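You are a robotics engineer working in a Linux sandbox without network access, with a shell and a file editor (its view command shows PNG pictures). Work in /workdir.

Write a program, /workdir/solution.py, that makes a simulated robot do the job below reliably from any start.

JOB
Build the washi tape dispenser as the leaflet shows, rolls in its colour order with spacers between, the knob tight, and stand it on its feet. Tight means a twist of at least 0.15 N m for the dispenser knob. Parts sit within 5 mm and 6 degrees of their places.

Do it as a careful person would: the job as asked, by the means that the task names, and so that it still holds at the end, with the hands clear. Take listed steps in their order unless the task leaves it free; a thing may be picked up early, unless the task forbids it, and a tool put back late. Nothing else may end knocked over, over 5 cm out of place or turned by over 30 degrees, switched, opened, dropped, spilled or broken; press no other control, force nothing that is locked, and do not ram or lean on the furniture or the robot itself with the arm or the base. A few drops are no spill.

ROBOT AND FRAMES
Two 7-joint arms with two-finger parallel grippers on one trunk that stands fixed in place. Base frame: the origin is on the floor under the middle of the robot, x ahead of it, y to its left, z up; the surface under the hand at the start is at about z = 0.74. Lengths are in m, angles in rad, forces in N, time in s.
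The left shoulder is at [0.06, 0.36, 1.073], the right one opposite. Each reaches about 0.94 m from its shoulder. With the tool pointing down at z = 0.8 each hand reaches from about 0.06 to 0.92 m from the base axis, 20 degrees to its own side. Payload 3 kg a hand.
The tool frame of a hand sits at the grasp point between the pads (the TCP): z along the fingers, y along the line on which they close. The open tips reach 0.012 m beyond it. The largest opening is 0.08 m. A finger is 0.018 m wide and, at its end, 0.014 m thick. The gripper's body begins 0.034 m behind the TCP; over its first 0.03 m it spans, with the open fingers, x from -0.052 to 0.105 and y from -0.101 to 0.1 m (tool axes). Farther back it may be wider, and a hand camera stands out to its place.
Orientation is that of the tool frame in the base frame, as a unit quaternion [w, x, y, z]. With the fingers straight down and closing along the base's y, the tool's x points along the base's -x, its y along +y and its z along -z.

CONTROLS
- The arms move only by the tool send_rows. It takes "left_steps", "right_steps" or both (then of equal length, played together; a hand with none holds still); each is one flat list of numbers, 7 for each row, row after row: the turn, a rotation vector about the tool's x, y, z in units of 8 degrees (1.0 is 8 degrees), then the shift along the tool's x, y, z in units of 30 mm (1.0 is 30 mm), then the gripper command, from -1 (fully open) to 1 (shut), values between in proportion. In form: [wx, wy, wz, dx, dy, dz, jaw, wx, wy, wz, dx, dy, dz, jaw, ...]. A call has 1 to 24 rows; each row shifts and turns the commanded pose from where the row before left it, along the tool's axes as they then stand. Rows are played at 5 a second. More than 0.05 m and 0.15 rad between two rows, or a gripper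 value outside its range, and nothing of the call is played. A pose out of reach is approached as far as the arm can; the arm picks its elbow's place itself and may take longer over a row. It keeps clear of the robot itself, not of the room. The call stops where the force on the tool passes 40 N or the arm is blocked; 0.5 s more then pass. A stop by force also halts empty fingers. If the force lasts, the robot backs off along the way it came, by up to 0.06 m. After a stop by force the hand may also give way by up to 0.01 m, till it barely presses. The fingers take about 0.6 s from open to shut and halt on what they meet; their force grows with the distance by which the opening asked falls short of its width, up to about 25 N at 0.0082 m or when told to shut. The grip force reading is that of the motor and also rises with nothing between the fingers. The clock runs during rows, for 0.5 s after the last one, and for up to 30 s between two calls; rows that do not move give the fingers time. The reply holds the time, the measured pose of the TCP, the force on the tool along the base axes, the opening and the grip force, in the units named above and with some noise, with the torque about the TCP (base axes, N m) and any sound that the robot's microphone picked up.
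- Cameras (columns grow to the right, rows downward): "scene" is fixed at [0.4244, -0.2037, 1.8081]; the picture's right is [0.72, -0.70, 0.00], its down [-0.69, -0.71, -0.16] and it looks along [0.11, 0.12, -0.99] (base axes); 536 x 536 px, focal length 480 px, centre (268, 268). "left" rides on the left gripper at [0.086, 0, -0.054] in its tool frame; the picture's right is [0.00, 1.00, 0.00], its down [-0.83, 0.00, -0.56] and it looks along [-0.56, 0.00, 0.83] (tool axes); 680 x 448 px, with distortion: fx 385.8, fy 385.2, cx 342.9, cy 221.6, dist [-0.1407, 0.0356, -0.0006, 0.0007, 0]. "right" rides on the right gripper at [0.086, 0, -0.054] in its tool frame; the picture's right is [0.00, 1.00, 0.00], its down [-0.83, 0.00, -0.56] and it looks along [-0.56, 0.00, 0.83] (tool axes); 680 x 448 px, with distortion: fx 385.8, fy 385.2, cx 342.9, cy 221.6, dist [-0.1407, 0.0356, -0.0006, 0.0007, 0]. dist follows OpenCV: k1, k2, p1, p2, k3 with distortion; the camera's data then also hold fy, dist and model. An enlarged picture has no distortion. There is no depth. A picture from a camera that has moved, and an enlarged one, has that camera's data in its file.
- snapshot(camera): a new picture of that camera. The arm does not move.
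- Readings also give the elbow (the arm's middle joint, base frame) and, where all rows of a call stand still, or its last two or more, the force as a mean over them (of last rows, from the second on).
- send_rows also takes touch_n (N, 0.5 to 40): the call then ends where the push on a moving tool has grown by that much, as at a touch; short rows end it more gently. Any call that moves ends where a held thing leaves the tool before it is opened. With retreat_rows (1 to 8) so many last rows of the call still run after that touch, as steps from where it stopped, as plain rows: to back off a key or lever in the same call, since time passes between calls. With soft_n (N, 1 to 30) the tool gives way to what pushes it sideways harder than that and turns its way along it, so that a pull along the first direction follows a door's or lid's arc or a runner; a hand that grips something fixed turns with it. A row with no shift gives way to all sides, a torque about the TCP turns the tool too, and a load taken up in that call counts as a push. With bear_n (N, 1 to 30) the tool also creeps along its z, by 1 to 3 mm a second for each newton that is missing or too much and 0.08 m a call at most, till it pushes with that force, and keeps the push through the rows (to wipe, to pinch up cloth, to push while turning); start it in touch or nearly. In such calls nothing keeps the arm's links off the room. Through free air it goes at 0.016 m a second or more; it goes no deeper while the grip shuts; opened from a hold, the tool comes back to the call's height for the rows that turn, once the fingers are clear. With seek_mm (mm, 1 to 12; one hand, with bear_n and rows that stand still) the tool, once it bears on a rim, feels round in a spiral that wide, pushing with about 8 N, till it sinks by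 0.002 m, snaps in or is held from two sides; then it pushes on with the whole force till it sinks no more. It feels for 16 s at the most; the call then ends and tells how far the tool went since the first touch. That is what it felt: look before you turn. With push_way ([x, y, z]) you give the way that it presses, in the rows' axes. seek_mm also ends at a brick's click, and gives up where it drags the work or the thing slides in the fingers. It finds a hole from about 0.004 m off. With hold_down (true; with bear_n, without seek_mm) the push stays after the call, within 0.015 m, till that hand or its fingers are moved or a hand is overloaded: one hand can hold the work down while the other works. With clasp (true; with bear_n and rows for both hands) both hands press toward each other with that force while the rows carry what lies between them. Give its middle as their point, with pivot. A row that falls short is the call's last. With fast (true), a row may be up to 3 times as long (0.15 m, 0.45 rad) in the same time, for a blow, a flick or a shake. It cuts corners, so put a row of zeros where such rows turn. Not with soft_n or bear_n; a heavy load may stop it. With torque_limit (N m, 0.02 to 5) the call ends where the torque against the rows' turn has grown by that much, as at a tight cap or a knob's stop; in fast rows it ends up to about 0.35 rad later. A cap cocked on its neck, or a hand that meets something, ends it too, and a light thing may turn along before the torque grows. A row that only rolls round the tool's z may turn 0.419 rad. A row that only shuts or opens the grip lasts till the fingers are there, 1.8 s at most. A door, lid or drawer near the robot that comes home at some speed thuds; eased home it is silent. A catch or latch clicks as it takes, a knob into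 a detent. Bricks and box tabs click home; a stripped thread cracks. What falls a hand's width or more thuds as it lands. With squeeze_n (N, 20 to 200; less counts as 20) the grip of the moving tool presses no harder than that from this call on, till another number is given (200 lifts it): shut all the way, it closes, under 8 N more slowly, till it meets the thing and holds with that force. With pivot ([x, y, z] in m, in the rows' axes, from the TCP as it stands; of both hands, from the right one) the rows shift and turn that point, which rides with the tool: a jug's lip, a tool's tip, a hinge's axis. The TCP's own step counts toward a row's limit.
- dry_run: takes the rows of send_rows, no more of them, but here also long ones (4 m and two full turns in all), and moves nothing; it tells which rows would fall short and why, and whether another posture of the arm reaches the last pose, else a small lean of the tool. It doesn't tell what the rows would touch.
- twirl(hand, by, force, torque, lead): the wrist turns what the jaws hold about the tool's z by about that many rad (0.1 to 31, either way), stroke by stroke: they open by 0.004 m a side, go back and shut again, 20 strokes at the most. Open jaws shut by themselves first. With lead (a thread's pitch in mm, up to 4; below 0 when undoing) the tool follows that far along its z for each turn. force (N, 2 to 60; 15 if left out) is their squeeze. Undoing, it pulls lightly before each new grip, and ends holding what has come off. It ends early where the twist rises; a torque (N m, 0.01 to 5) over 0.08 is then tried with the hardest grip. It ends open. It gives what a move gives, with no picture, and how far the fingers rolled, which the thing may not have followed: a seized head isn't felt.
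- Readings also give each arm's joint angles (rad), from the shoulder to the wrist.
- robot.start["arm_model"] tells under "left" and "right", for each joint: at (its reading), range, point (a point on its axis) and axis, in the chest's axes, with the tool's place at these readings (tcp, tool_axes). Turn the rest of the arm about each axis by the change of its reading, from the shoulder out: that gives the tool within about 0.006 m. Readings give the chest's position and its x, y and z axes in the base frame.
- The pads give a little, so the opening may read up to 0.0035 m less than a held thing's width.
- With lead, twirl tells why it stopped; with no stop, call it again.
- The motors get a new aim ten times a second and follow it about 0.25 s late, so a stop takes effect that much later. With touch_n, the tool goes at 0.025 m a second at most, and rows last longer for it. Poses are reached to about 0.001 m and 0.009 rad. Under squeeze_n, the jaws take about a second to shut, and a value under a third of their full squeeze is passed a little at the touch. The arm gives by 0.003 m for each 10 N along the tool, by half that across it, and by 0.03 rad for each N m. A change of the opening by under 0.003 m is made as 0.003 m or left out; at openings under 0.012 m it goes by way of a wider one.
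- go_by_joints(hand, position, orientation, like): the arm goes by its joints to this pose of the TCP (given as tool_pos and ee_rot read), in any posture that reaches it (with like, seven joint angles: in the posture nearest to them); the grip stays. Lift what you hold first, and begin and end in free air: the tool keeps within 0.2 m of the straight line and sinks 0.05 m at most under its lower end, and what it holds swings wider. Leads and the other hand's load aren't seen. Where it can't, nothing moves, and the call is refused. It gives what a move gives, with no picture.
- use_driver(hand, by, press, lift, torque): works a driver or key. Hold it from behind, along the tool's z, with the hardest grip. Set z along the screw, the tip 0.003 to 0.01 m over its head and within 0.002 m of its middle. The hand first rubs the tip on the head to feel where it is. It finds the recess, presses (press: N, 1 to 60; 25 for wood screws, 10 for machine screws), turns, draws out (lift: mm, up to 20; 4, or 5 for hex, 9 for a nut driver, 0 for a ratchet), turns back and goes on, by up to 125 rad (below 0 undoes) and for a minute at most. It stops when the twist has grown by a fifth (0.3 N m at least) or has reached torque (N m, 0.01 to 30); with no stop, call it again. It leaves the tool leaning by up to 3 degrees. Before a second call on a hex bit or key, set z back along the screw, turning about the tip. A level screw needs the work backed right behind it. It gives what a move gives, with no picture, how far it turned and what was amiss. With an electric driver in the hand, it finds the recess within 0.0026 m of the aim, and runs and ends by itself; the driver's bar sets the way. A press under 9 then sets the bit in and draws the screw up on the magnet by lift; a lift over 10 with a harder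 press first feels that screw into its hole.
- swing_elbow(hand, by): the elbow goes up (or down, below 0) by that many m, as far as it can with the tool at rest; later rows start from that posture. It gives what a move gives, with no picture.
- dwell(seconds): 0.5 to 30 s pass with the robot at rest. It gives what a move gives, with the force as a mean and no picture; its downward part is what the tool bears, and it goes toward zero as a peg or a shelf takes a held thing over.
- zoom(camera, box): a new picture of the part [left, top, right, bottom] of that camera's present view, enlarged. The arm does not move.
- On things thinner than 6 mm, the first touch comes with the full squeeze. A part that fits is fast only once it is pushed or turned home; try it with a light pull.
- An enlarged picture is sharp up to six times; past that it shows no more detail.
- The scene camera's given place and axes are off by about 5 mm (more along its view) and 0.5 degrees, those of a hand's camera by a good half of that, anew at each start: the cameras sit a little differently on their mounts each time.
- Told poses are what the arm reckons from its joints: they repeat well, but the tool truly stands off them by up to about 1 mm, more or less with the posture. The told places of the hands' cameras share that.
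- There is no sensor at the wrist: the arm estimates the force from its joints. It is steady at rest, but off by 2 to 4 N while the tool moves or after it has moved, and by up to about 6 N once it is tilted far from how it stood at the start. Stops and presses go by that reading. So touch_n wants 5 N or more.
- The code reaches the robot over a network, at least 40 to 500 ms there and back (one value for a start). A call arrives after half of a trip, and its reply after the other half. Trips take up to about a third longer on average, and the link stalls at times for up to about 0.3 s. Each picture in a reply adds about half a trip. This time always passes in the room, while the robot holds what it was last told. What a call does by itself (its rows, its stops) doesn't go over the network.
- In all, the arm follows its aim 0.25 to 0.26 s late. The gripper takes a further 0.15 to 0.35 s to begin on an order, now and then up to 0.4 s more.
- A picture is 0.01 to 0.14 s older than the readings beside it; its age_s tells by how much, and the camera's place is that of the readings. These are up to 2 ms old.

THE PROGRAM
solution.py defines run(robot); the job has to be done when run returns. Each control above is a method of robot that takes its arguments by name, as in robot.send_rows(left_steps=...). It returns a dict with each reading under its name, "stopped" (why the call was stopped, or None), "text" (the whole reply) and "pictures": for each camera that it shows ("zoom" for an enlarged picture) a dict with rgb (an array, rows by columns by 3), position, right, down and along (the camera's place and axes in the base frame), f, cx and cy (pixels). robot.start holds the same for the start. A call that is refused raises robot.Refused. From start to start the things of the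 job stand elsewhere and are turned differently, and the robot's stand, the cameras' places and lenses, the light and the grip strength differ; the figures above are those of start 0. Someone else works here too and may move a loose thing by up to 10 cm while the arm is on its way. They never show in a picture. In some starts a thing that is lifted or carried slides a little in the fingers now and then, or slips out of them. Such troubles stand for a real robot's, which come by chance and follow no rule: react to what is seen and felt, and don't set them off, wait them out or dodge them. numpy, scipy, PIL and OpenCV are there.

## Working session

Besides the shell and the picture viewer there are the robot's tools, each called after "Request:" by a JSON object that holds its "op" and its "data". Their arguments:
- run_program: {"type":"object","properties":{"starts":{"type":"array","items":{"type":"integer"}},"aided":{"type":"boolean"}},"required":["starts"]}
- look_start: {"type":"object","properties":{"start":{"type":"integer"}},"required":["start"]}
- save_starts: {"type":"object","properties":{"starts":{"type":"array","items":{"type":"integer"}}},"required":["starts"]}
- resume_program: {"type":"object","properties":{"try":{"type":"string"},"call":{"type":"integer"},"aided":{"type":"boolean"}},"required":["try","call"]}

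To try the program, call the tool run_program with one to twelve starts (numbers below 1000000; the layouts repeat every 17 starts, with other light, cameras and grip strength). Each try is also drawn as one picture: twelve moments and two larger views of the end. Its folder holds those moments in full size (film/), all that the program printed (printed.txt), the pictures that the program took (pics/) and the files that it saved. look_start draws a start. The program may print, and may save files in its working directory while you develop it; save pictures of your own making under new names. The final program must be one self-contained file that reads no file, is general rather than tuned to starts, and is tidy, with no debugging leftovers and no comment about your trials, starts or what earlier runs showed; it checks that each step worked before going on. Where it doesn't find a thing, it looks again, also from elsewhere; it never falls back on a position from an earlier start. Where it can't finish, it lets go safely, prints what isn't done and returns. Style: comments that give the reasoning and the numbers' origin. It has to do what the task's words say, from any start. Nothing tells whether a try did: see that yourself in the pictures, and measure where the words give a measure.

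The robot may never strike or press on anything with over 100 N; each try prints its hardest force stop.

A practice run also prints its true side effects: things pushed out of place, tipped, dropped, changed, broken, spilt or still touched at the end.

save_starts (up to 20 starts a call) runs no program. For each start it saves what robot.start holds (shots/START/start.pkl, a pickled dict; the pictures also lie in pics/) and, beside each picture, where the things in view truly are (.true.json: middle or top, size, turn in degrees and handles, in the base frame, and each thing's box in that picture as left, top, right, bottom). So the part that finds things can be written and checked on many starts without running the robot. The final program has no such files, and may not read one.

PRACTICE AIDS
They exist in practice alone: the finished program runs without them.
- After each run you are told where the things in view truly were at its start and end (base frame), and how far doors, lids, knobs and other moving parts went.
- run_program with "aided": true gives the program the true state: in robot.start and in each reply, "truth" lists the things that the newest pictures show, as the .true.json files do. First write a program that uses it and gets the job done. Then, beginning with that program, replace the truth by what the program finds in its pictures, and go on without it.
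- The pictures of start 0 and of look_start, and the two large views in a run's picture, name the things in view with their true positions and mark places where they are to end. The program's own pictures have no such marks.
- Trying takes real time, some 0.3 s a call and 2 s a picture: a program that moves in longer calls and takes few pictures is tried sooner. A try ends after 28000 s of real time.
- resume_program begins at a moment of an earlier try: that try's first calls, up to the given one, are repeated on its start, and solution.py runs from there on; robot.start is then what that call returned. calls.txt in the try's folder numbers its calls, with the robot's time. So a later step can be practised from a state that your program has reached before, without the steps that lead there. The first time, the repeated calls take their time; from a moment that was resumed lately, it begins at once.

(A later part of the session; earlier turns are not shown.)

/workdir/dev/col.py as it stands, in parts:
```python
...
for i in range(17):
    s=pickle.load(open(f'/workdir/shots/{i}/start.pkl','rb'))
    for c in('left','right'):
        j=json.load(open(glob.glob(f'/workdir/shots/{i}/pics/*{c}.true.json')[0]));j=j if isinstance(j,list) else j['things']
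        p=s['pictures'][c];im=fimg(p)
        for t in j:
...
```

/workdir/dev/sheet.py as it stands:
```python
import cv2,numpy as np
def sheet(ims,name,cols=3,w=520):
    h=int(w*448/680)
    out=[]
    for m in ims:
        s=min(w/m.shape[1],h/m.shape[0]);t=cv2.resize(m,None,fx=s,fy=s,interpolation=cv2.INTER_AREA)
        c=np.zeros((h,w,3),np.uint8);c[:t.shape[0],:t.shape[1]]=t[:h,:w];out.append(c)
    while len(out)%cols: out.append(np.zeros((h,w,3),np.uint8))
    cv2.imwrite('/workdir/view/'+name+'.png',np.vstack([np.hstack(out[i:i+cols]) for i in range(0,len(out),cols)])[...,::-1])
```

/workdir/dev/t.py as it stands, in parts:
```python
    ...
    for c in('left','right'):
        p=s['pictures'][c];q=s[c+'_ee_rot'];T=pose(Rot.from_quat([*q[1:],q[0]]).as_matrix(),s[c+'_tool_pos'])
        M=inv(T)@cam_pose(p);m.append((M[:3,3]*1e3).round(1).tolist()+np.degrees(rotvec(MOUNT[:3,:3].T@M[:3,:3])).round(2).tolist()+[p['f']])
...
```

```bash
mkdir -p /workdir/src && cd /workdir/src && cat > a_geometry.py <<'EOF'
"""Builds the washi tape dispenser axle up, tightens its knob and stands it on its feet.

Every part is found by fitting its known outline to the pictures of the hand cameras. Before a
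part goes on, both the part in the fingers and its seat are measured with the same camera, so
that slides in the grip, moved things and most of the arm's own error drop out.
"""
import itertools

import cv2
import numpy as np
from scipy.optimize import least_squares
from scipy.spatial.transform import Rotation

MM = 0.001
DEG = np.pi / 180
UP = np.array([0.0, 0.0, 1.0])
TABLE = 0.74  # each arm measures the real height and shifts its own frame to match this


class Failure(Exception):
    """A step cannot be completed."""


# ---------------------------------------------------------------------------------- geometry

def frame(position=(0, 0, 0), rotation=np.eye(3)):
    pose = np.eye(4)
    pose[:3, :3], pose[:3, 3] = rotation, position
    return pose


def rotation_by(vector):
    return Rotation.from_rotvec(np.asarray(vector, float)).as_matrix()


def rotation_vector(rotation):
    return Rotation.from_matrix(rotation).as_rotvec()


def inverse(pose):
    return frame(-pose[:3, :3].T @ pose[:3, 3], pose[:3, :3].T)


def apply(pose, points):
    return np.asarray(points) @ pose[:3, :3].T + pose[:3, 3]


def nudge(six):
    """The pose for a shift (first three numbers) and a rotation vector (last three)."""
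    return frame(six[:3], rotation_by(six[3:]))


def upright(position, yaw=0.0):
    return frame(position, rotation_by(UP * yaw))


def raised(pose, height):
    return frame(UP * height) @ pose


def turned(pose, point, vector):
    """The pose after a turn by a rotation vector about a point, both in the base frame."""
    return frame(point, rotation_by(vector)) @ frame(-np.asarray(point)) @ pose


def level(angle):
    return np.array([np.cos(angle), np.sin(angle), 0.0])


def bearing(vector):
    return np.arctan2(vector[1], vector[0])


def wrap(angle):
    return (angle + np.pi) % (2 * np.pi) - np.pi


def span(a, b):
    """Distance on the table between two points."""
    return np.hypot(a[0] - b[0], a[1] - b[1])


def turn_onto(a, b):
    """The shortest rotation vector that takes the unit vector a to b."""
    axis = np.cross(a, b)
    sine = np.linalg.norm(axis)
    return axis / max(sine, 1e-9) * np.arctan2(sine, a @ b)


def tilt_of(pose):
    return np.arccos(np.clip(pose[2, 2], -1, 1))


def pointing_down(heading, lean=0.0, roll=0.0):
    """Tool axes with the camera looking toward the heading; lean swings the tips that way."""
    return (rotation_by(UP * heading) @ rotation_by([0, -lean, 0]) @ rotation_by([roll, 0, 0])
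            @ np.diag([-1.0, 1.0, -1.0]))


def heading_of(tool):
    return bearing(tool[:3, 1]) - np.pi / 2


EOF
cat > b_shapes.py <<'EOF'
# ------------------------------------------------------------------------------------ shapes

def circle(radius, centre=(0, 0)):
    """Points (m) and outward normals of a circle given in mm."""
    angles = np.linspace(0, 2 * np.pi, int(np.clip(3 * radius, 24, 56)), endpoint=False)
    normals = np.column_stack([np.cos(angles), np.sin(angles), 0 * angles])
    return (radius * normals + [*centre, 0]) * MM, normals


def polygon(corners):
    """Points (m) and outward normals along an outline given anticlockwise in mm."""
    corners = np.column_stack([corners, np.zeros(len(corners))])
    points, normals = [], []
    for a, b in zip(corners, np.roll(corners, -1, axis=0)):
        length = np.linalg.norm(b - a)
        clear = min(0.3, 4 / length)  # the real corners are rounded
        for share in np.linspace(clear, 1 - clear, int(np.clip(length / 3, 2, 24))):
            points.append((a + share * (b - a)) * MM)
            normals.append(np.cross(b - a, UP) / length)
    return np.array(points), np.array(normals)


class Solid:
    """A convex prism along z, in mm: round for a radius, else with the given corners."""

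    def __init__(self, outline, low, high, colour=None, holes=(), crease=False):
        self.round = np.isscalar(outline)
        self.rim, self.normals = circle(outline) if self.round else polygon(outline)
        self.low, self.high, self.colour, self.crease = low * MM, high * MM, colour, crease
        self.holes = [circle(*hole) for hole in holes]
        self.planes = np.vstack([self.normals, UP, -UP])
        self.limits = np.r_[(self.rim * self.normals).sum(1), self.high, -self.low]

    def hides(self, points, eye, margin):
        """Which points' lines of sight pass through this solid, grown by the margin."""
        rate = (eye - points) @ self.planes.T + 1e-12
        crossing = (self.limits + margin - points @ self.planes.T) / rate
        return np.where(rate < 0, crossing, 0).max(1) < np.where(rate > 0, crossing, 1).min(1)

    def caps(self, eye):
        return (self.low, eye[2] < self.low), (self.high, eye[2] > self.high)

    def edges(self, eye):
        """Yields points and directions of the edges that stand out when seen from the eye."""
        facing = ((eye - self.rim) * self.normals).sum(1) > 0
        for height, open_to_view in self.caps(eye):
            keep = (facing != open_to_view) | (facing & self.crease)
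            yield self.rim[keep] + UP * height, np.cross(UP, self.normals[keep])
            if open_to_view:
                for points, normals in self.holes:
                    yield points + UP * height, np.cross(UP, normals)
        if self.round:
            radius = self.limits[0]
            count = int(np.clip((self.high - self.low) / MM, 2, 24))
            heights = np.linspace(self.low, self.high, count + 2)[1:-1, None]
            opening = np.arccos(min(1.0, radius / max(np.hypot(*eye[:2]), 1e-6)))
            for side in (-opening, opening):
                yield radius * level(bearing(eye) + side) + UP * heights, np.tile(UP, (count, 1))

    def paint(self, eye):
        """Points that show the colour: on the wall of a tall solid, else near a cap's rim."""
        caps = [height for height, open_to_view in self.caps(eye) if open_to_view]
        if caps and self.high - self.low < 20 * MM:
            return 0.88 * self.rim[::2] + UP * caps[0]
        wall = self.rim[self.normals @ level(bearing(eye)) > 0.7][::2]
        heights = np.linspace(self.low, self.high, 8)[1:-1]
        return np.vstack([wall + UP * height for height in heights])


class Shape:
    """A rigid thing. Its solids are fitted to pictures; its covers only hide them.

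    middle is the point (mm) about which searches turn it. core holds points round that middle
    which show the first solid's colour whichever way the thing is turned on the table.
    """

    def __init__(self, solids, covers=(), middle=(0, 0, 0), core=None):
        self.solids, self.covers = list(solids), list(covers)
        self.middle, self.core = np.array(middle) * MM, core
        self.round = all(solid.round for solid in self.solids)
        self.cloud = np.vstack([solid.rim + UP * height for solid in self.solids
                                for height in np.linspace(solid.low, solid.high, 4)])
        self.size = np.linalg.norm(self.cloud - self.middle, axis=1).max()

    def unhidden(self, points, eye):
        bodies = [(solid, np.eye(4)) for solid in self.solids]
        return ~(hidden(points, eye, bodies, -0.4 * MM) | hidden(points, eye, self.covers, MM))

    def edges(self, pose, eye):
        eye = apply(inverse(pose), eye)
        pieces = [piece for solid in self.solids for piece in solid.edges(eye)]
        points, directions = (np.vstack(part) for part in zip(*pieces))
        keep = self.unhidden(points, eye)
        return apply(pose, points[keep]), directions[keep] @ pose[:3, :3].T

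    def paint(self, pose, eye):
        eye = apply(inverse(pose), eye)
        for solid in self.solids:
            if solid.colour:
                points = solid.paint(eye)
                yield solid.colour, apply(pose, points[self.unhidden(points, eye)])

    def at(self, pose):
        return [(solid, pose) for solid in self.solids]


def hidden(points, eye, bodies, margin):
    """Which points lie behind any of the bodies, each a solid with its pose."""
    result = np.zeros(len(points), bool)
    for solid, pose in bodies:
        back = inverse(pose)
        result |= solid.hides(apply(back, points), apply(back, eye), margin)
    return result


def ring_core(radius, height):
    return circle(radius)[0][::4] + UP * height * MM


def rod_core(low, high):
    return np.linspace(low, high, 8)[:, None] * UP * MM


# All sizes are in mm and were measured on the parts in calibrated pictures. A part's frame has
# its origin under its own axis. On both plates x points away from the rail, y away from the foot.
PLATE = [(-57, -30), (32, -30), (28, 6.2), (26.5, 12.2), (23.2, 17.9), (18.2, 22.4),
         (12.2, 25.1), (6.1, 26), (-20, 26), (-57, 2)]
FOOT = 30 * MM  # from the axle to the plates' flat edge
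RAIL_HOLE = (-44, -8)
BASE = Solid(PLATE, 0, 9, "wood", holes=[(4.9, RAIL_HOLE)])
COLUMN = Solid(14.3, 9, 113.7, "wood")
AXLE_TOP = [Solid(12.3, 113.7, 115.8, crease=True), Solid(6, 115.8, 123.1),
            Solid(4.8, 123.1, 124.4), Solid(3, 124.4, 134.4), Solid(2, 134.4, 135.4)]
AXLE_HEIGHT = 135.4 * MM
AXLE = Shape([COLUMN, BASE, *AXLE_TOP], core=rod_core(25, 105))
# The leaflet's order, from the base plate up.
COLOUR_ORDER = ("pink", "orange", "yellow", "green", "blue", "purple")
# The two circles on a roll's face are the edges of its white core.
ROLLS = {colour: Shape([Solid(21.7, 0, 15, colour, holes=[(16.4,), (15.2,)])],
                       middle=(0, 0, 7.5), core=ring_core(19, 15)) for colour in COLOUR_ORDER}
SPACER = Shape([Solid(24.75, 0, 3, "white", holes=[(15.2,)])],
               middle=(0, 0, 1.5), core=ring_core(20, 3))
RAIL = Shape([Solid(6.5, 8, 115, "teal"), Solid(4.2, 1.2, 8), Solid(3, 0, 1.2),
              Solid(4.2, 115, 121.8), Solid(3, 121.8, 123)],
             middle=(0, 0, 61.5), core=rod_core(50, 105))
SIDE = Shape([Solid(PLATE, 0, 9, "wood", holes=[(6.75,), (4.9, RAIL_HOLE)])],
             middle=(-10, -2, 4.5), core=ring_core(21, 9) + [-10 * MM, -2 * MM, 0])
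KNOB = Shape([Solid(14.8, 0, 17, "pink"), Solid(13.8, 17, 18)],
             middle=(0, 0, 9), core=np.vstack([ring_core(5, 18), ring_core(11, 18)]))
TRAY_HALF, TRAY_FLOOR, PEDESTAL = 135 * MM, 4 * MM, 12 * MM
TRAY = Shape([Solid([(-135, -135), (135, -135), (135, 135), (-135, 135)], 0, 12)])
RAIL_BLOCK = Shape([Solid(19, 0, 32)])
SPACER_STAND = Shape([Solid(20, 0, 12)])

# Hue and its half width in degrees, then the least and greatest saturation, after white balance.
COLOURS = {"pink": (340, 18, 0.25, 1), "orange": (24, 11, 0.5, 1), "yellow": (48, 11, 0.42, 1),
           "green": (135, 27, 0.27, 1), "blue": (213, 17, 0.3, 1), "purple": (272, 24, 0.2, 1),
           "teal": (179, 17, 0.3, 1), "wood": (31, 14, 0.22, 0.72), "white": (0, 180, 0, 0.2)}


EOF
cat > c_vision.py <<'EOF'
# ------------------------------------------------------------------------------------ vision

class View:
    """One picture, with the poses of tool and camera and the bodies that stand in its way."""

    def __init__(self, picture, tool, mount, gains, blockers):
        self.picture, self.tool, self.blockers = picture, tool, list(blockers)
        self.camera = tool @ mount
        self.eye = self.camera[:3, 3]
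        self.image = cv2.GaussianBlur(picture["rgb"].astype(np.float32) * gains, (0, 0), 0.8)
        self.extent = np.array(self.image.shape[1::-1])
        self.hsv = cv2.cvtColor(self.image, cv2.COLOR_RGB2HSV)
        self.maps = {}

    def pixels(self, points):
        return project(self.picture, self.camera, points)

    def pixel_size(self, point):
        return np.linalg.norm(point - self.eye) / self.picture["f"]

    def inside(self, pixels):
        return ((pixels > 2) & (pixels < self.extent - 3)).all(-1)

    def shows(self, points):
        return self.inside(self.pixels(points)) & ~hidden(points, self.eye, self.blockers, MM)

    def read(self, values, points):
        """A map's values where the points appear, zero outside the picture."""
        pixels = self.pixels(points)
        column, row = np.moveaxis(np.clip(pixels + 0.5, 0, self.extent - 1).astype(int), -1, 0)
        return values[row, column] * self.inside(pixels)

    def colour(self, name):
        if name not in self.maps:
            hue, width, least, most = COLOURS[name]
            h, s, v = np.moveaxis(self.hsv, -1, 0)
            self.maps[name] = ((abs((h - hue + 180) % 360 - 180) <= width) & (s >= least)
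                               & (s <= most) & (v > (90 if name == "white" else 20)))
        return self.maps[name]

    def orientation(self, blur):
        """Edge directions as complex numbers of twice the angle, near 1 in size on any clear
        edge, so that neither the light nor the background's colour decides a match."""
        blur = max(1.0, round(2 * blur) / 2)
        if blur not in self.maps:
            image = cv2.GaussianBlur(self.image, (0, 0), blur)
            slope = (cv2.Sobel(image, -1, 1, 0) + 1j * cv2.Sobel(image, -1, 0, 1)) * blur / 8
            self.maps[blur] = (slope ** 2).sum(-1) / ((abs(slope) ** 2).sum(-1) + 60)
        return self.maps[blur]

    def outline(self, shape, pose):
        """The shape's edge points that are in sight, their normals in the picture and the
        share of the whole outline that they make up."""
        points, directions = shape.edges(pose, self.eye)
        keep = self.shows(points)
        points, directions = points[keep], directions[keep]
        along = self.pixels(points + 0.1 * MM * directions) - self.pixels(points)
        along /= np.linalg.norm(along, axis=1, keepdims=True) + 1e-12
        return points, along[:, ::-1] * [-1, 1], keep.sum() / max(len(keep), 1)

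    def colour_share(self, shape, pose, shifts=np.zeros((1, 1, 3))):
        hits = [self.read(self.colour(colour), points[self.shows(points)] + shifts)
                for colour, points in shape.paint(pose, self.eye)]
        hits = np.hstack(hits) if hits else np.zeros((len(shifts), 0))
        return hits.mean(1) if hits.shape[1] > 3 else np.ones(len(shifts))

    def scores(self, shape, pose, shifts, step):
        """How well edges and colour match for each shift of the pose, at a grain of step m."""
        points, normals, seen = self.outline(shape, pose)
        if seen < 0.25:
            return np.zeros(len(shifts))
        field = self.orientation(0.45 * step / self.pixel_size(points.mean(0)))
        found = self.read(field, points + shifts[:, None])
        edges = (found * (normals[:, 0] - 1j * normals[:, 1]) ** 2).real.mean(1)
        return edges * min(1, seen + 0.3) + 0.4 * self.colour_share(shape, pose, shifts[:, None])

    def nearest_edges(self, points, normals, window):
        """Offsets (pixels) along the normals to the strongest edges, and which ones are clear."""
        steps = np.arange(-window - 1, window + 1.01, 0.5)
        lines = self.pixels(points)[:, None] + steps[:, None] * normals[:, None]
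        profile = 0
        for aside in (-1.5, 0, 1.5):
            line = (lines + aside * normals[:, None, ::-1] * [-1, 1]).astype(np.float32)
            profile = profile + cv2.remap(self.image, line, None, cv2.INTER_CUBIC) / 3
        slope = np.linalg.norm(profile[:, 2:] - profile[:, :-2], axis=2)
        best = slope[:, 1:-1].argmax(1) + 1
        before, peak, after = (slope[np.arange(len(best)), best + k] for k in (-1, 0, 1))
        between = 0.5 * (before - after) / np.minimum(before - 2 * peak + after, -1e-6)
        clear = (peak > 3) & (peak >= before) & (peak >= after)
        return steps[best + 1] + 0.5 * np.clip(between, -1, 1), clear

    def quality(self, shape, pose):
        """Share of the visible outline that lies on edges; zero unless the colour is right."""
        points, normals, seen = self.outline(shape, pose)
        if seen < 0.35 or len(points) < 12 or self.colour_share(shape, pose)[0] < 0.5:
            return 0.0
        tolerance = max(1.2, 0.5 * MM / self.pixel_size(points.mean(0)))
        offsets, clear = self.nearest_edges(points, normals, tolerance + 1)
        found = self.read(self.orientation(1), points)
        aligned = (found * (normals[:, 0] - 1j * normals[:, 1]) ** 2).real > 0.7 * abs(found)
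        return np.mean(clear & aligned & (abs(offsets) < tolerance))


def project(lens, camera, points):
    local = (np.asarray(points) - camera[:3, 3]) @ camera[:3, :3]
    depth = np.maximum(local[..., 2], 1e-3)
    # The distortion formula folds back far outside the picture.
    x, y = np.clip(local[..., 0] / depth, -1.5, 1.5), np.clip(local[..., 1] / depth, -1.5, 1.5)
    if "dist" in lens:
        k1, k2, p1, p2, k3 = lens["dist"]
        r2 = x * x + y * y
        radial = 1 + r2 * (k1 + r2 * (k2 + r2 * k3))
        x, y = (x * radial + 2 * p1 * x * y + p2 * (r2 + 2 * x * x),
                y * radial + 2 * p2 * x * y + p1 * (r2 + 2 * y * y))
    return np.stack([lens["f"] * x + lens["cx"], lens.get("fy", lens["f"]) * y + lens["cy"]], -1)


def lattice(reach, step):
    """All points of a grid with this step, out to reach on each axis."""
    axes = [np.linspace(-r, r, 2 * int(np.ceil(r / step)) + 1) for r in reach]
    return np.array(list(itertools.product(*axes)))


def search(view, shape, pose, basis, reach, step):
    """The best pose on a grid of shifts and turns about the basis frame."""
    shifts = lattice(reach[:3], step) @ basis[:3, :3].T
    best, best_score = pose, -np.inf
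    for turn in lattice(reach[3:], 1.3 * step / shape.size):
        trial = turned(pose, basis[:3, 3], basis[:3, :3] @ turn)
        # The small cost of a turn settles ties in favour of the expected pose.
        scores = view.scores(shape, trial, shifts, step) - 0.002 * np.linalg.norm(turn)
        if scores.max() > best_score:
            best, best_score = frame(shifts[scores.argmax()]) @ trial, scores.max()
    return best


def refine(views, shape, pose, basis, spread):
    """Least squares on sub-pixel edges. spread tells for each shift and turn about the basis
    frame how far it may plausibly be from the given pose; zero holds it."""
    free = np.flatnonzero(spread)

    def moved(units):
        six = np.zeros(6)
        six[free] = units * np.asarray(spread)[free]
        return basis @ nudge(six) @ inverse(basis)

    units = np.zeros(len(free))
    for window in (1.2 * MM, 0.8 * MM, 0.55 * MM):
        rates, gaps = [], []
        for view in views:
            points, normals, _ = view.outline(shape, moved(units) @ pose)
            if len(points) < 12:
                continue
            size = view.pixel_size(points.mean(0))
            offsets, clear = view.nearest_edges(points, normals, max(2.0, window / size))
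            resting = apply(inverse(moved(units)), points)
            flow = [view.pixels(apply(moved(units + 0.01 * e), resting)) - view.pixels(points)
                    for e in np.eye(len(free))]
            rates.append(((np.array(flow) * normals).sum(2).T / 0.01)[clear] * size)
            gaps.append(offsets[clear] * size)
        if not gaps:
            break
        rates, gaps, change = np.vstack(rates), np.concatenate(gaps), np.zeros(len(free))
        # Errors of neighbouring points go together: an outline is worth about 20 independent
        # points, each good to 0.15 mm.
        worth = 20 * len(views) / max(len(gaps), 20) / (0.15 * MM) ** 2
        for _ in range(6):
            weights = worth / (1 + ((gaps - rates @ change) / (0.3 * window)) ** 2)
            change = np.linalg.solve(rates.T * weights @ rates + np.eye(len(free)),
                                     rates.T * weights @ gaps - units)
        units += change
    return moved(units) @ pose


def locate(view, shape, pose, reach, spread, basis=None):
    """Fits a shape near a pose, coarse to fine. Returns the pose and the quality of the fit.

    reach and spread refer to the basis frame, by default the base axes at the shape's middle.
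    """
    basis = frame(apply(pose, shape.middle)) if basis is None else basis
    reach = np.array(reach, float)
    finest = max(MM, 1.5 * view.pixel_size(apply(pose, shape.middle)))
    for step in (3 * finest, finest):
        before = apply(inverse(pose), basis[:3, 3])
        pose = search(view, shape, pose, basis, reach, step)
        basis = frame(apply(pose, before), basis[:3, :3])
        reach = np.minimum(reach, np.repeat([step, 1.3 * step / shape.size], 3))
    pose = refine([view], shape, pose, basis, spread)
    return pose, view.quality(shape, pose)


def locate_resting(view, shape, pose, reach=10 * MM, turn=8 * DEG, rise=0.4 * MM):
    """Fits a thing that stands level, at about the given height."""
    turns = not (shape.round and abs(pose[2, 2]) > 0.9)
    return locate(view, shape, pose, [reach, reach, 0, 0, 0, turn * turns],
                  [5 * MM, 5 * MM, rise, 0, 0, 5 * DEG * turns])


GOOD_FIT = 0.55  # a wrong place leaves well under half of an outline on edges


def find(view, shape, pose, radius, count=4):
    """All good fits of a resting thing within a radius of the pose, turned any way, best first."""
    step, cell = 3 * MM, 45 * MM
    middle = apply(pose, shape.middle)
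    shifts = lattice([radius, radius, 0], step)
    shifts = shifts[view.inside(view.pixels(middle + shifts))]
    scores = np.zeros(len(shifts))
    if shape.core is not None:
        core = apply(pose, shape.core) if abs(pose[2, 2]) > 0.9 else middle[None]
        scores = view.read(view.colour(shape.solids[0].colour), core + shifts[:, None]).mean(1)
        shifts, scores = shifts[scores > 0.6], scores[scores > 0.6]
    if abs(pose[2, 2]) > 0.9 and any(solid.round for solid in shape.solids):
        # Round solids look the same however they are turned, but not from wherever they are seen.
        rounds = Shape([solid for solid in shape.solids if solid.round])
        cells = np.round(shifts / cell) * cell
        for centre in np.unique(cells, axis=0):
            here = (cells == centre).all(1)
            scores[here] = view.scores(rounds, frame(centre) @ pose, shifts[here] - centre, step)
    fits = []
    for _ in range(count):
        if not len(scores):
            break
        best = shifts[scores.argmax()]
        fit, quality = locate_resting(view, shape, frame(best) @ pose, 12 * MM, np.pi, MM)
        if quality > GOOD_FIT and all(span(fit[:3, 3], other[:3, 3]) > 0.02 for other, _ in fits):
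            fits.append((fit, quality))
        others = np.linalg.norm(shifts - best, axis=1) > 20 * MM
        shifts, scores = shifts[others], scores[others]
    return sorted(fits, key=lambda fit: -fit[1])


def find_tray(view, middle):
    """Fits a tray's rim, given the middle of the parts that lie on it."""
    pose = upright([middle[0], middle[1], TABLE])
    pose = search(view, TRAY, pose, pose, [0.07, 0.07, 0, 0, 0, 45 * DEG], 7 * MM)
    pose = search(view, TRAY, pose, pose, [9 * MM, 9 * MM, 0, 0, 0, 3 * DEG], 3 * MM)
    return pose, view.scores(TRAY, pose, np.zeros((1, 3)), 3 * MM)[0] - 0.4


EOF
cat > /workdir/dev/lib.py <<'EOF'
"""dev: loads the concatenated sources"""
import glob,sys,pickle,json,time
src=''.join(open(f).read() for f in sorted(glob.glob('/workdir/src/[a-y]_*.py')))
open('/tmp/all.py','w').write(src)
exec(compile(src,'/tmp/all.py','exec'))
from sheet import sheet
np.set_printoptions(precision=4,suppress=True,linewidth=200)
def overlay(view,items,im=None,k=1):
    im=view.picture['rgb'].copy() if im is None else im
    if k!=1 and im.shape[1]==view.extent[0]: im=cv2.resize(im,None,fx=k,fy=k,interpolation=cv2.INTER_CUBIC)
    for shape,pose in items:
        P,_,_=view.outline(shape,pose)
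        for u in view.pixels(P): cv2.circle(im,tuple(int(round(((v+.5)*k-.5)*16)) for v in u),14,(255,0,0),-1,cv2.LINE_AA,4)
    return im
EOF
cat > /workdir/dev/t_find.py <<'EOF'
from lib import *
MOUNT=frame([.086,0,-.054],np.array([[0,1,0],[-.827,0,-.562],[-.562,0,.827]]).T)
def gains(pic):
    px=pic['rgb'][:300].reshape(-1,3).astype(np.float32);v=px.sum(1);m=np.median(px[v>np.percentile(v,70)],0);return (200/m).astype(np.float32)
ims=[]
for i in map(int,sys.argv[1:]):
    s=pickle.load(open(f'/workdir/shots/{i}/start.pkl','rb'))
    for c in('left','right'):
        j=json.load(open(glob.glob(f'/workdir/shots/{i}/pics/*{c}.true.json')[0]));j=j if isinstance(j,list) else j['things']
        p=s['pictures'][c];tool=frame(s[c+'_tool_pos'],np.array([p['right'],p['down'],p['along']]).T@MOUNT[:3,:3].T)
        v=View(p,tool,MOUNT,gains(p),[]);t0=time.time();out=[];items=[];mid=[]
        L=[(k,ROLLS[k],.004,3) for k in ROLLS]+[('knob',KNOB,.004,4),('rail',RAIL,.008,2)] if c=='left' else [('spacer',SPACER,.012,8),('side',SIDE,.012,6)]
        for n,sh,z,cnt in L+[('axle',AXLE,0,3)]:
            F=find(v,sh,upright([tool[0,3]+.05,tool[1,3],.74+z]),.45,cnt)
            tr=[np.array(t['centre']) for t in j if n in t['name'] and 'tray' not in t['name']]
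            o=[]
            for T,q in F:
                m=apply(T,sh.middle if n not in('axle','side') else [-.0125,-.002,0]);e=min([span(m,t) for t in tr],default=9);o.append('%.2f(%.0f)'%(q,e*1e3));items.append((sh,T))
                if n!='axle':mid.append(m)
            out.append(n+':'+','.join(o))
        T,q=find_tray(v,np.mean(mid,0));items.append((TRAY,T));tr=[t for t in j if 'tray' in t['name'] and (('grey' in t['name'])==(c=='left'))]
        print(i,c,'%.1fs'%(time.time()-t0),*out,'tray %.2f'%q,[(round(span(T[:3,3],t['centre'])*1e3),round(np.degrees(bearing(T[:3,0]))-t['yaw']-90)) for t in tr])
        ims.append(overlay(v,items))
sheet(ims[:12],'a',3,680)
EOF
cd /workdir/dev && python t_find.py $(seq 0 16)
```

```text
0 left 2.2s pink:0.66(7) orange:0.71(7) yellow:0.74(8) green:0.72(9) blue:0.64(7) purple:0.72(8) knob:0.75(7) rail: axle: tray 0.64 []
0 right 2.9s spacer:1.00(1),0.96(2),0.96(2),0.95(1),0.95(2) side:0.96(3) axle:0.55(0) tray 0.82 [(2, 0)]
1 left 2.1s pink:0.63(0) orange:0.71(1) yellow:0.67(1) green:0.73(1) blue:0.72(1) purple:0.65(2) knob:0.72(1) rail: axle: tray 0.69 [(2, 0)]
1 right 2.9s spacer:1.00(1),0.97(1) side:0.97(1) axle: tray 0.70 []
2 left 2.0s pink:0.67(4) orange:0.65(4) yellow:0.73(4) green:0.65(3) blue:0.65(4) purple:0.62(4) knob:0.78(5) rail: axle: tray 0.68 []
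2 right 3.1s spacer:1.00(2),1.00(2),1.00(1),0.99(2),0.99(1) side:0.99(2) axle:0.58(2) tray 0.91 [(3, 1)]
3 left 1.9s pink:0.67(3) orange:0.71(3) yellow:0.78(3) green:0.76(3) blue:0.61(3) purple:0.64(3) knob:0.72(1) rail: axle: tray 0.62 []
3 right 2.7s spacer:1.00(2),1.00(3),1.00(2),0.98(2),0.97(3) side:0.91(4),0.60(339) axle: tray 0.87 [(4, -1)]
4 left 2.0s pink:0.64(6) orange:0.68(6) yellow:0.73(5) green:0.74(4) blue:0.71(6) purple:0.64(4) knob:0.67(8) rail: axle:0.57(6) tray 0.59 [(8, 0)]
4 right 2.5s spacer:1.00(4),0.94(3),0.91(3),0.88(3),0.87(2) side:0.91(4) axle: tray 0.83 []
5 left 2.2s pink:0.70(1) orange:0.78(0) yellow:0.83(3) green:0.74(3) blue:0.65(1) purple:0.64(1) knob:0.73(2) rail: axle: tray 0.81 []
5 right 2.4s spacer:1.00(5),0.99(5),0.98(6),0.97(5),0.95(5) side:0.91(5) axle: tray 0.78 [(5, 1)]
6 left 2.7s pink:0.64(3) orange:0.59(3) yellow:0.72(4) green:0.64(5) blue:0.69(3) purple:0.69(4) knob:0.65(3) rail: axle: tray 0.68 [(5, -1)]
6 right 2.8s spacer:1.00(1),1.00(1),0.99(1),0.98(1),0.91(1) side:0.92(1) axle:0.60(1) tray 0.85 []
7 left 1.9s pink:0.64(6) orange:0.66(5) yellow:0.68(7) green:0.58(6) blue:0.66(6) purple:0.59(6) knob: rail: axle:0.86(7) tray 0.74 []
7 right 2.7s spacer:1.00(3),1.00(3),1.00(3),1.00(3),0.98(3) side:0.90(4) axle:0.55(3) tray 0.85 [(3, 0)]
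8 left 2.1s pink:0.67(4) orange:0.71(4) yellow:0.71(4) green:0.78(5) blue:0.61(3) purple:0.64(5) knob:0.74(2) rail: axle: tray 0.64 []
8 right 2.7s spacer:1.00(1),1.00(0),1.00(1),0.97(0),0.93(1) side:0.97(1),0.56(264) axle: tray 0.86 [(1, 1)]
9 left 2.3s pink:0.63(2) orange:0.57(2) yellow:0.58(3) green: blue:0.62(2) purple: knob:0.68(2) rail: axle: tray 0.82 [(1, 0)]
9 right 2.7s spacer:1.00(3),1.00(2),1.00(3),0.99(4),0.99(4) side:0.88(4),0.56(226) axle:0.58(4) tray 0.81 []
10 left 2.1s pink:0.66(1) orange:0.69(1) yellow:0.67(2) green:0.68(2) blue:0.68(1) purple:0.63(1) knob:0.74(3) rail: axle:0.57(3) tray 0.64 [(3, 0)]
10 right 2.7s spacer:1.00(3),1.00(4),0.99(3),0.99(3),0.99(3) side:0.98(4) axle: tray 0.86 []
11 left 2.1s pink:0.67(5) orange:0.62(4) yellow:0.68(5) green:0.61(4) blue:0.66(3) purple:0.58(4) knob: rail: axle:0.56(5) tray 0.70 []
11 right 2.7s spacer:1.00(1),1.00(2),0.98(2),0.97(1),0.95(1) side:0.90(2) axle: tray 0.77 [(2, 0)]
12 left 2.1s pink:0.56(3) orange:0.58(1) yellow:0.74(3) green:0.74(3) blue:0.63(2) purple:0.69(3) knob:0.58(4) rail: axle: tray 0.59 []
12 right 2.9s spacer:0.93(2),0.90(2),0.87(2),0.87(2),0.87(2) side:0.93(2) axle:0.61(2) tray 0.82 [(4, 0)]
13 left 2.4s pink:0.69(1) orange:0.69(2) yellow:0.77(2) green:0.62(2) blue:0.58(3) purple:0.58(2) knob:0.80(3) rail: axle:0.58(0) tray 0.72 [(2, 1)]
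13 right 2.4s spacer:1.00(3),1.00(3),0.99(3),0.98(4),0.97(3) side:0.85(5) axle:0.57(3) tray 0.88 []
14 left 1.9s pink:0.68(3) orange:0.71(2) yellow:0.71(3) green:0.73(2) blue:0.67(3) purple:0.65(3) knob: rail: axle: tray 0.66 [(5, 0)]
14 right 2.3s spacer:1.00(4),1.00(4),1.00(2),1.00(3),0.99(3) side:0.92(5),0.63(214) axle: tray 0.88 []
15 left 2.4s pink:0.66(2) orange:0.73(0) yellow:0.75(3) green:0.72(3) blue:0.59(2) purple:0.60(2) knob:0.70(1) rail:0.62(35) axle:0.55(1) tray 0.65 [(3, 0)]
15 right 2.5s spacer:1.00(3),1.00(3),1.00(3),1.00(3),1.00(3) side:0.96(4) axle:0.60(2) tray 0.86 []
16 left 2.9s pink:0.68(1) orange:0.72(2) yellow:0.84(1) green:0.72(1) blue:0.59(1) purple:0.59(1) knob:0.78(3) rail: axle: tray 0.73 []
16 right 2.5s spacer:1.00(3),1.00(2),0.98(2),0.94(3),0.92(4) side:0.96(3) axle: tray 0.77 [(3, 0)]
```

View /workdir/view/a.png

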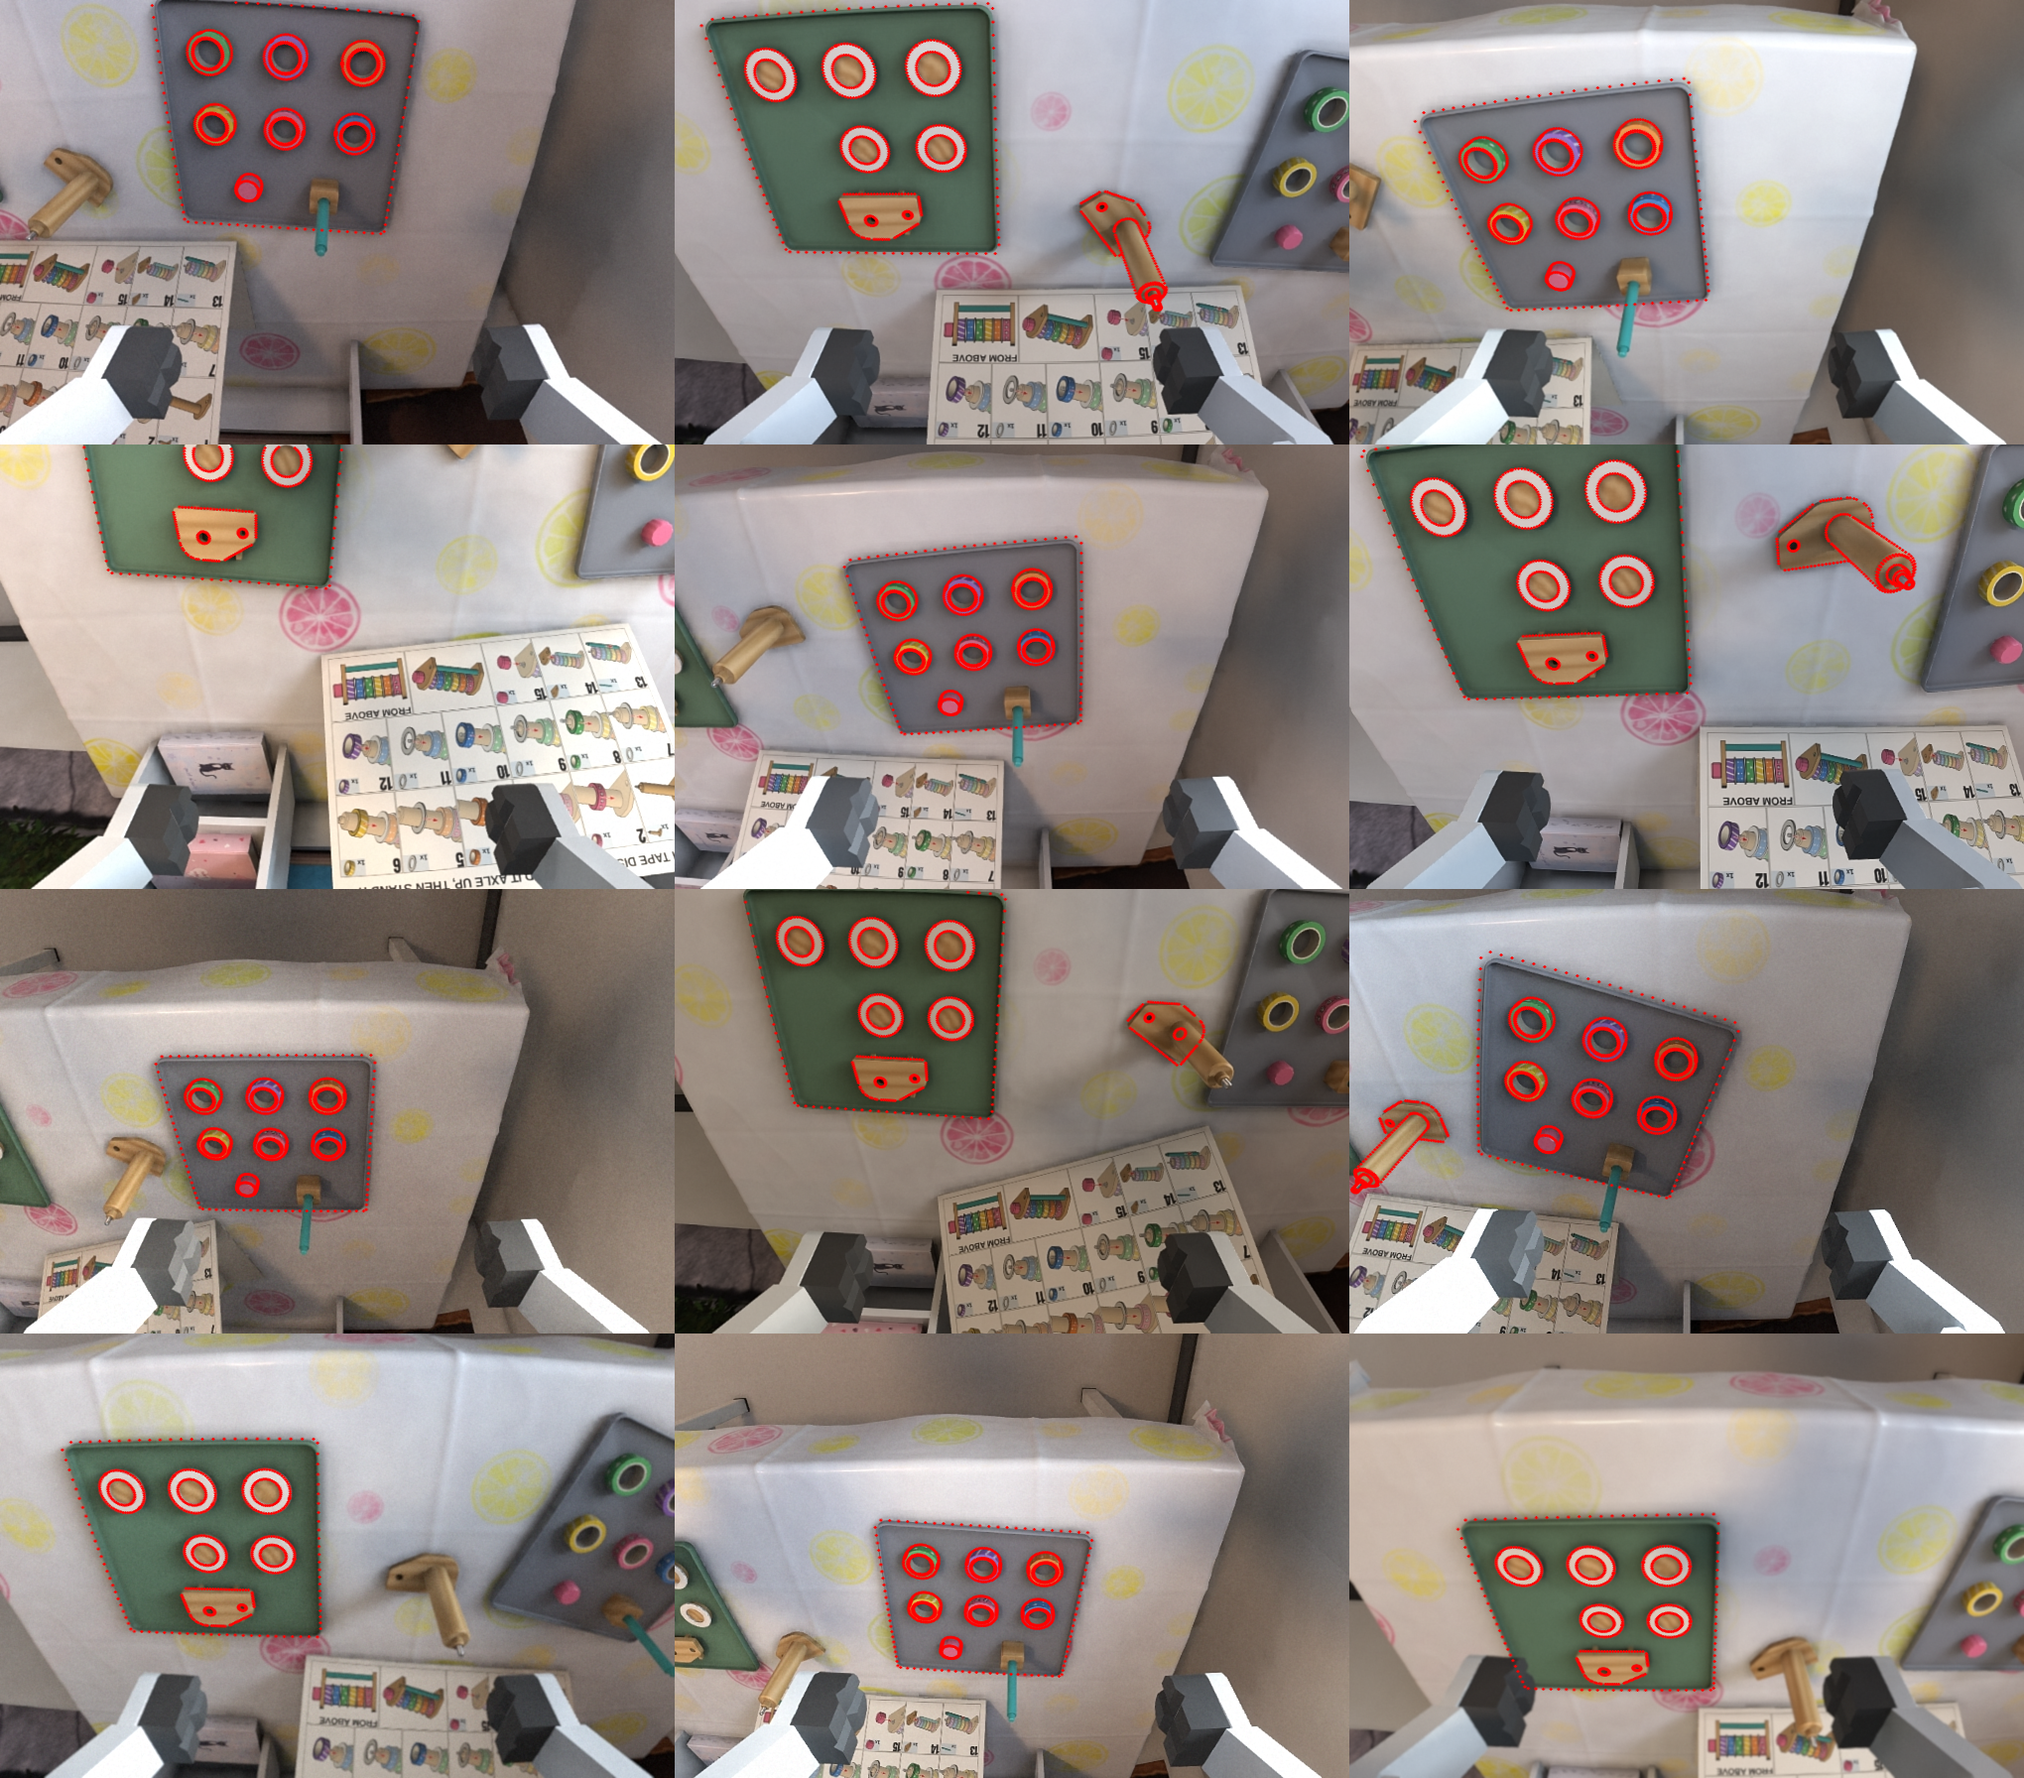

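```bash
cd /workdir/src && python - <<'EOF'
import re
s=open('b_shapes.py').read()
s=s.replace("int(np.clip(3 * radius, 24, 56))","int(np.clip(3 * radius, 14, 56))")
s=s.replace("count = int(np.clip((self.high - self.low) / MM, 2, 24))","count = int(np.clip((self.high - self.low) / (1.5 * MM), 1, 40))")
s=s.replace('''    def paint(self, pose, eye):
        eye = apply(inverse(pose), eye)
        for solid''','''    def stands_out(self, pose, points, eye):
        """Which edge points have something other than the shape itself right behind them."""
        points, eye = apply(inverse(pose), points), apply(inverse(pose), eye)
        backing = [solid.hides(points, 2 * points - eye, -0.4 * MM)
                   for solid in self.solids if len(self.solids) > 1]
        return ~np.any(backing + [np.zeros(len(points), bool)], axis=0)

    def paint(self, pose, eye):
        eye = apply(inverse(pose), eye)
        for solid''')
s=s.replace('''RAIL_BLOCK = Shape([Solid(19, 0, 32)])''','''RAIL_BLOCK = Shape([Solid(19, -4, 27)])  # in the frame of the rail that stands in it
RAIL_IN_BLOCK = Shape(RAIL.solids, RAIL_BLOCK.at(np.eye(4)), (0, 0, 61.5), RAIL.core)''')
open('b_shapes.py','w').write(s)
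s=open('c_vision.py').read()
s=s.replace("return np.mean(clear & aligned & (abs(offsets) < tolerance))","""matched = clear & aligned & (abs(offsets) < tolerance)
        self.dbg = points, matched, shape.stands_out(pose, points, self.eye)
        return np.mean(matched[shape.stands_out(pose, points, self.eye)])""")
open('c_vision.py','w').write(s)
EOF
cd ../dev && sed -i "s/('rail',RAIL,/('rail',RAIL_IN_BLOCK,/" t_find.py && cat >> lib.py <<'EOF'
def crop(view,shape,pose,size=400):
    q=view.quality(shape,pose);P,_,_=view.outline(shape,pose)
    if len(P)<2: return view.picture['rgb']
    u=view.pixels(P);c=(u.max(0)+u.min(0))/2;h=(u.max(0)-u.min(0)).max()/2*1.15+4;k=size/2/h
    im=cv2.warpAffine(view.picture['rgb'],np.array([[k,0,size*.76-k*c[0]],[0,k,size/2-k*c[1]]]),(int(size*1.52),size),flags=cv2.INTER_CUBIC)
    if q>0: P,m,s=view.dbg
    else: m=s=np.zeros(len(P),bool)
    for p,a,b in zip((view.pixels(P)-c)*k+[size*.76,size/2],m,s):
        cv2.circle(im,tuple(int(round(v*16)) for v in p),22,((0,255,0) if a else (255,0,0)) if b else ((0,255,255) if a else (0,0,255)),-1,cv2.LINE_AA,4)
    cv2.putText(im,'%.2f'%q,(5,20),0,.7,(0,0,0),4);cv2.putText(im,'%.2f'%q,(5,20),0,.7,(255,255,0),2)
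    return im
EOF
sed -i "s/items.append((sh,T))$/items.append((sh,T));cr.append(crop(v,sh,T)) if n in('pink','green','knob','rail','axle') else 0/; s/^ims=\[\]/ims=[];cr=[];GOOD=sys.modules['lib'].GOOD_FIT=.4/" t_find.py && echo "sheet(cr[:20],'b',4,480)" >> t_find.py && python t_find.py 7 9 11 14 12
```

```text
7 left 1.9s pink:0.64(6) orange:0.64(5) yellow:0.68(7) green:0.58(6) blue:0.66(6) purple:0.57(6) knob:0.46(7),0.44(101) rail:0.91(6) axle:0.98(7) tray 0.75 []
7 right 2.7s spacer:1.00(3),1.00(3),1.00(3),1.00(3),0.98(3) side:0.90(4),0.54(290) axle:0.76(3) tray 0.85 [(3, 0)]
9 left 2.3s pink:0.61(2) orange:0.54(2) yellow:0.56(3) green:0.51(3) blue:0.59(2) purple:0.50(2) knob:0.69(2),0.48(375) rail:0.92(3) axle: tray 0.82 [(2, 0)]
9 right 2.8s spacer:1.00(4),1.00(3),1.00(2),1.00(3),0.99(4) side:0.88(4),0.49(226) axle:0.88(4) tray 0.81 []
11 left 2.2s pink:0.67(5) orange:0.64(4) yellow:0.67(5) green:0.60(4) blue:0.65(3) purple:0.49(4) knob:0.54(7) rail:0.71(17) axle:0.81(5) tray 0.71 []
11 right 2.6s spacer:1.00(1),1.00(2),0.99(2),0.98(1),0.95(1) side:0.92(2) axle:0.77(3) tray 0.77 [(2, 0)]
14 left 1.8s pink:0.68(3) orange:0.69(2) yellow:0.71(3) green:0.72(2) blue:0.66(3) purple:0.63(3) knob:0.61(6) rail:0.65(2) axle:0.69(4) tray 0.67 [(5, 0)]
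14 right 2.3s spacer:1.00(4),1.00(4),1.00(2),1.00(3),0.99(3) side:0.57(216),0.48(7) axle:0.80(1) tray 0.88 []
12 left 2.0s pink:0.52(3) orange:0.58(1) yellow:0.74(3) green:0.72(3) blue:0.61(2) purple:0.67(3) knob:0.60(4),0.42(130) rail:0.75(3) axle:0.84(5) tray 0.60 []
12 right 2.9s spacer:0.91(2),0.91(2),0.87(2),0.87(2),0.87(2) side:0.95(2),0.48(219) axle:0.84(3) tray 0.79 [(3, 0)]
```

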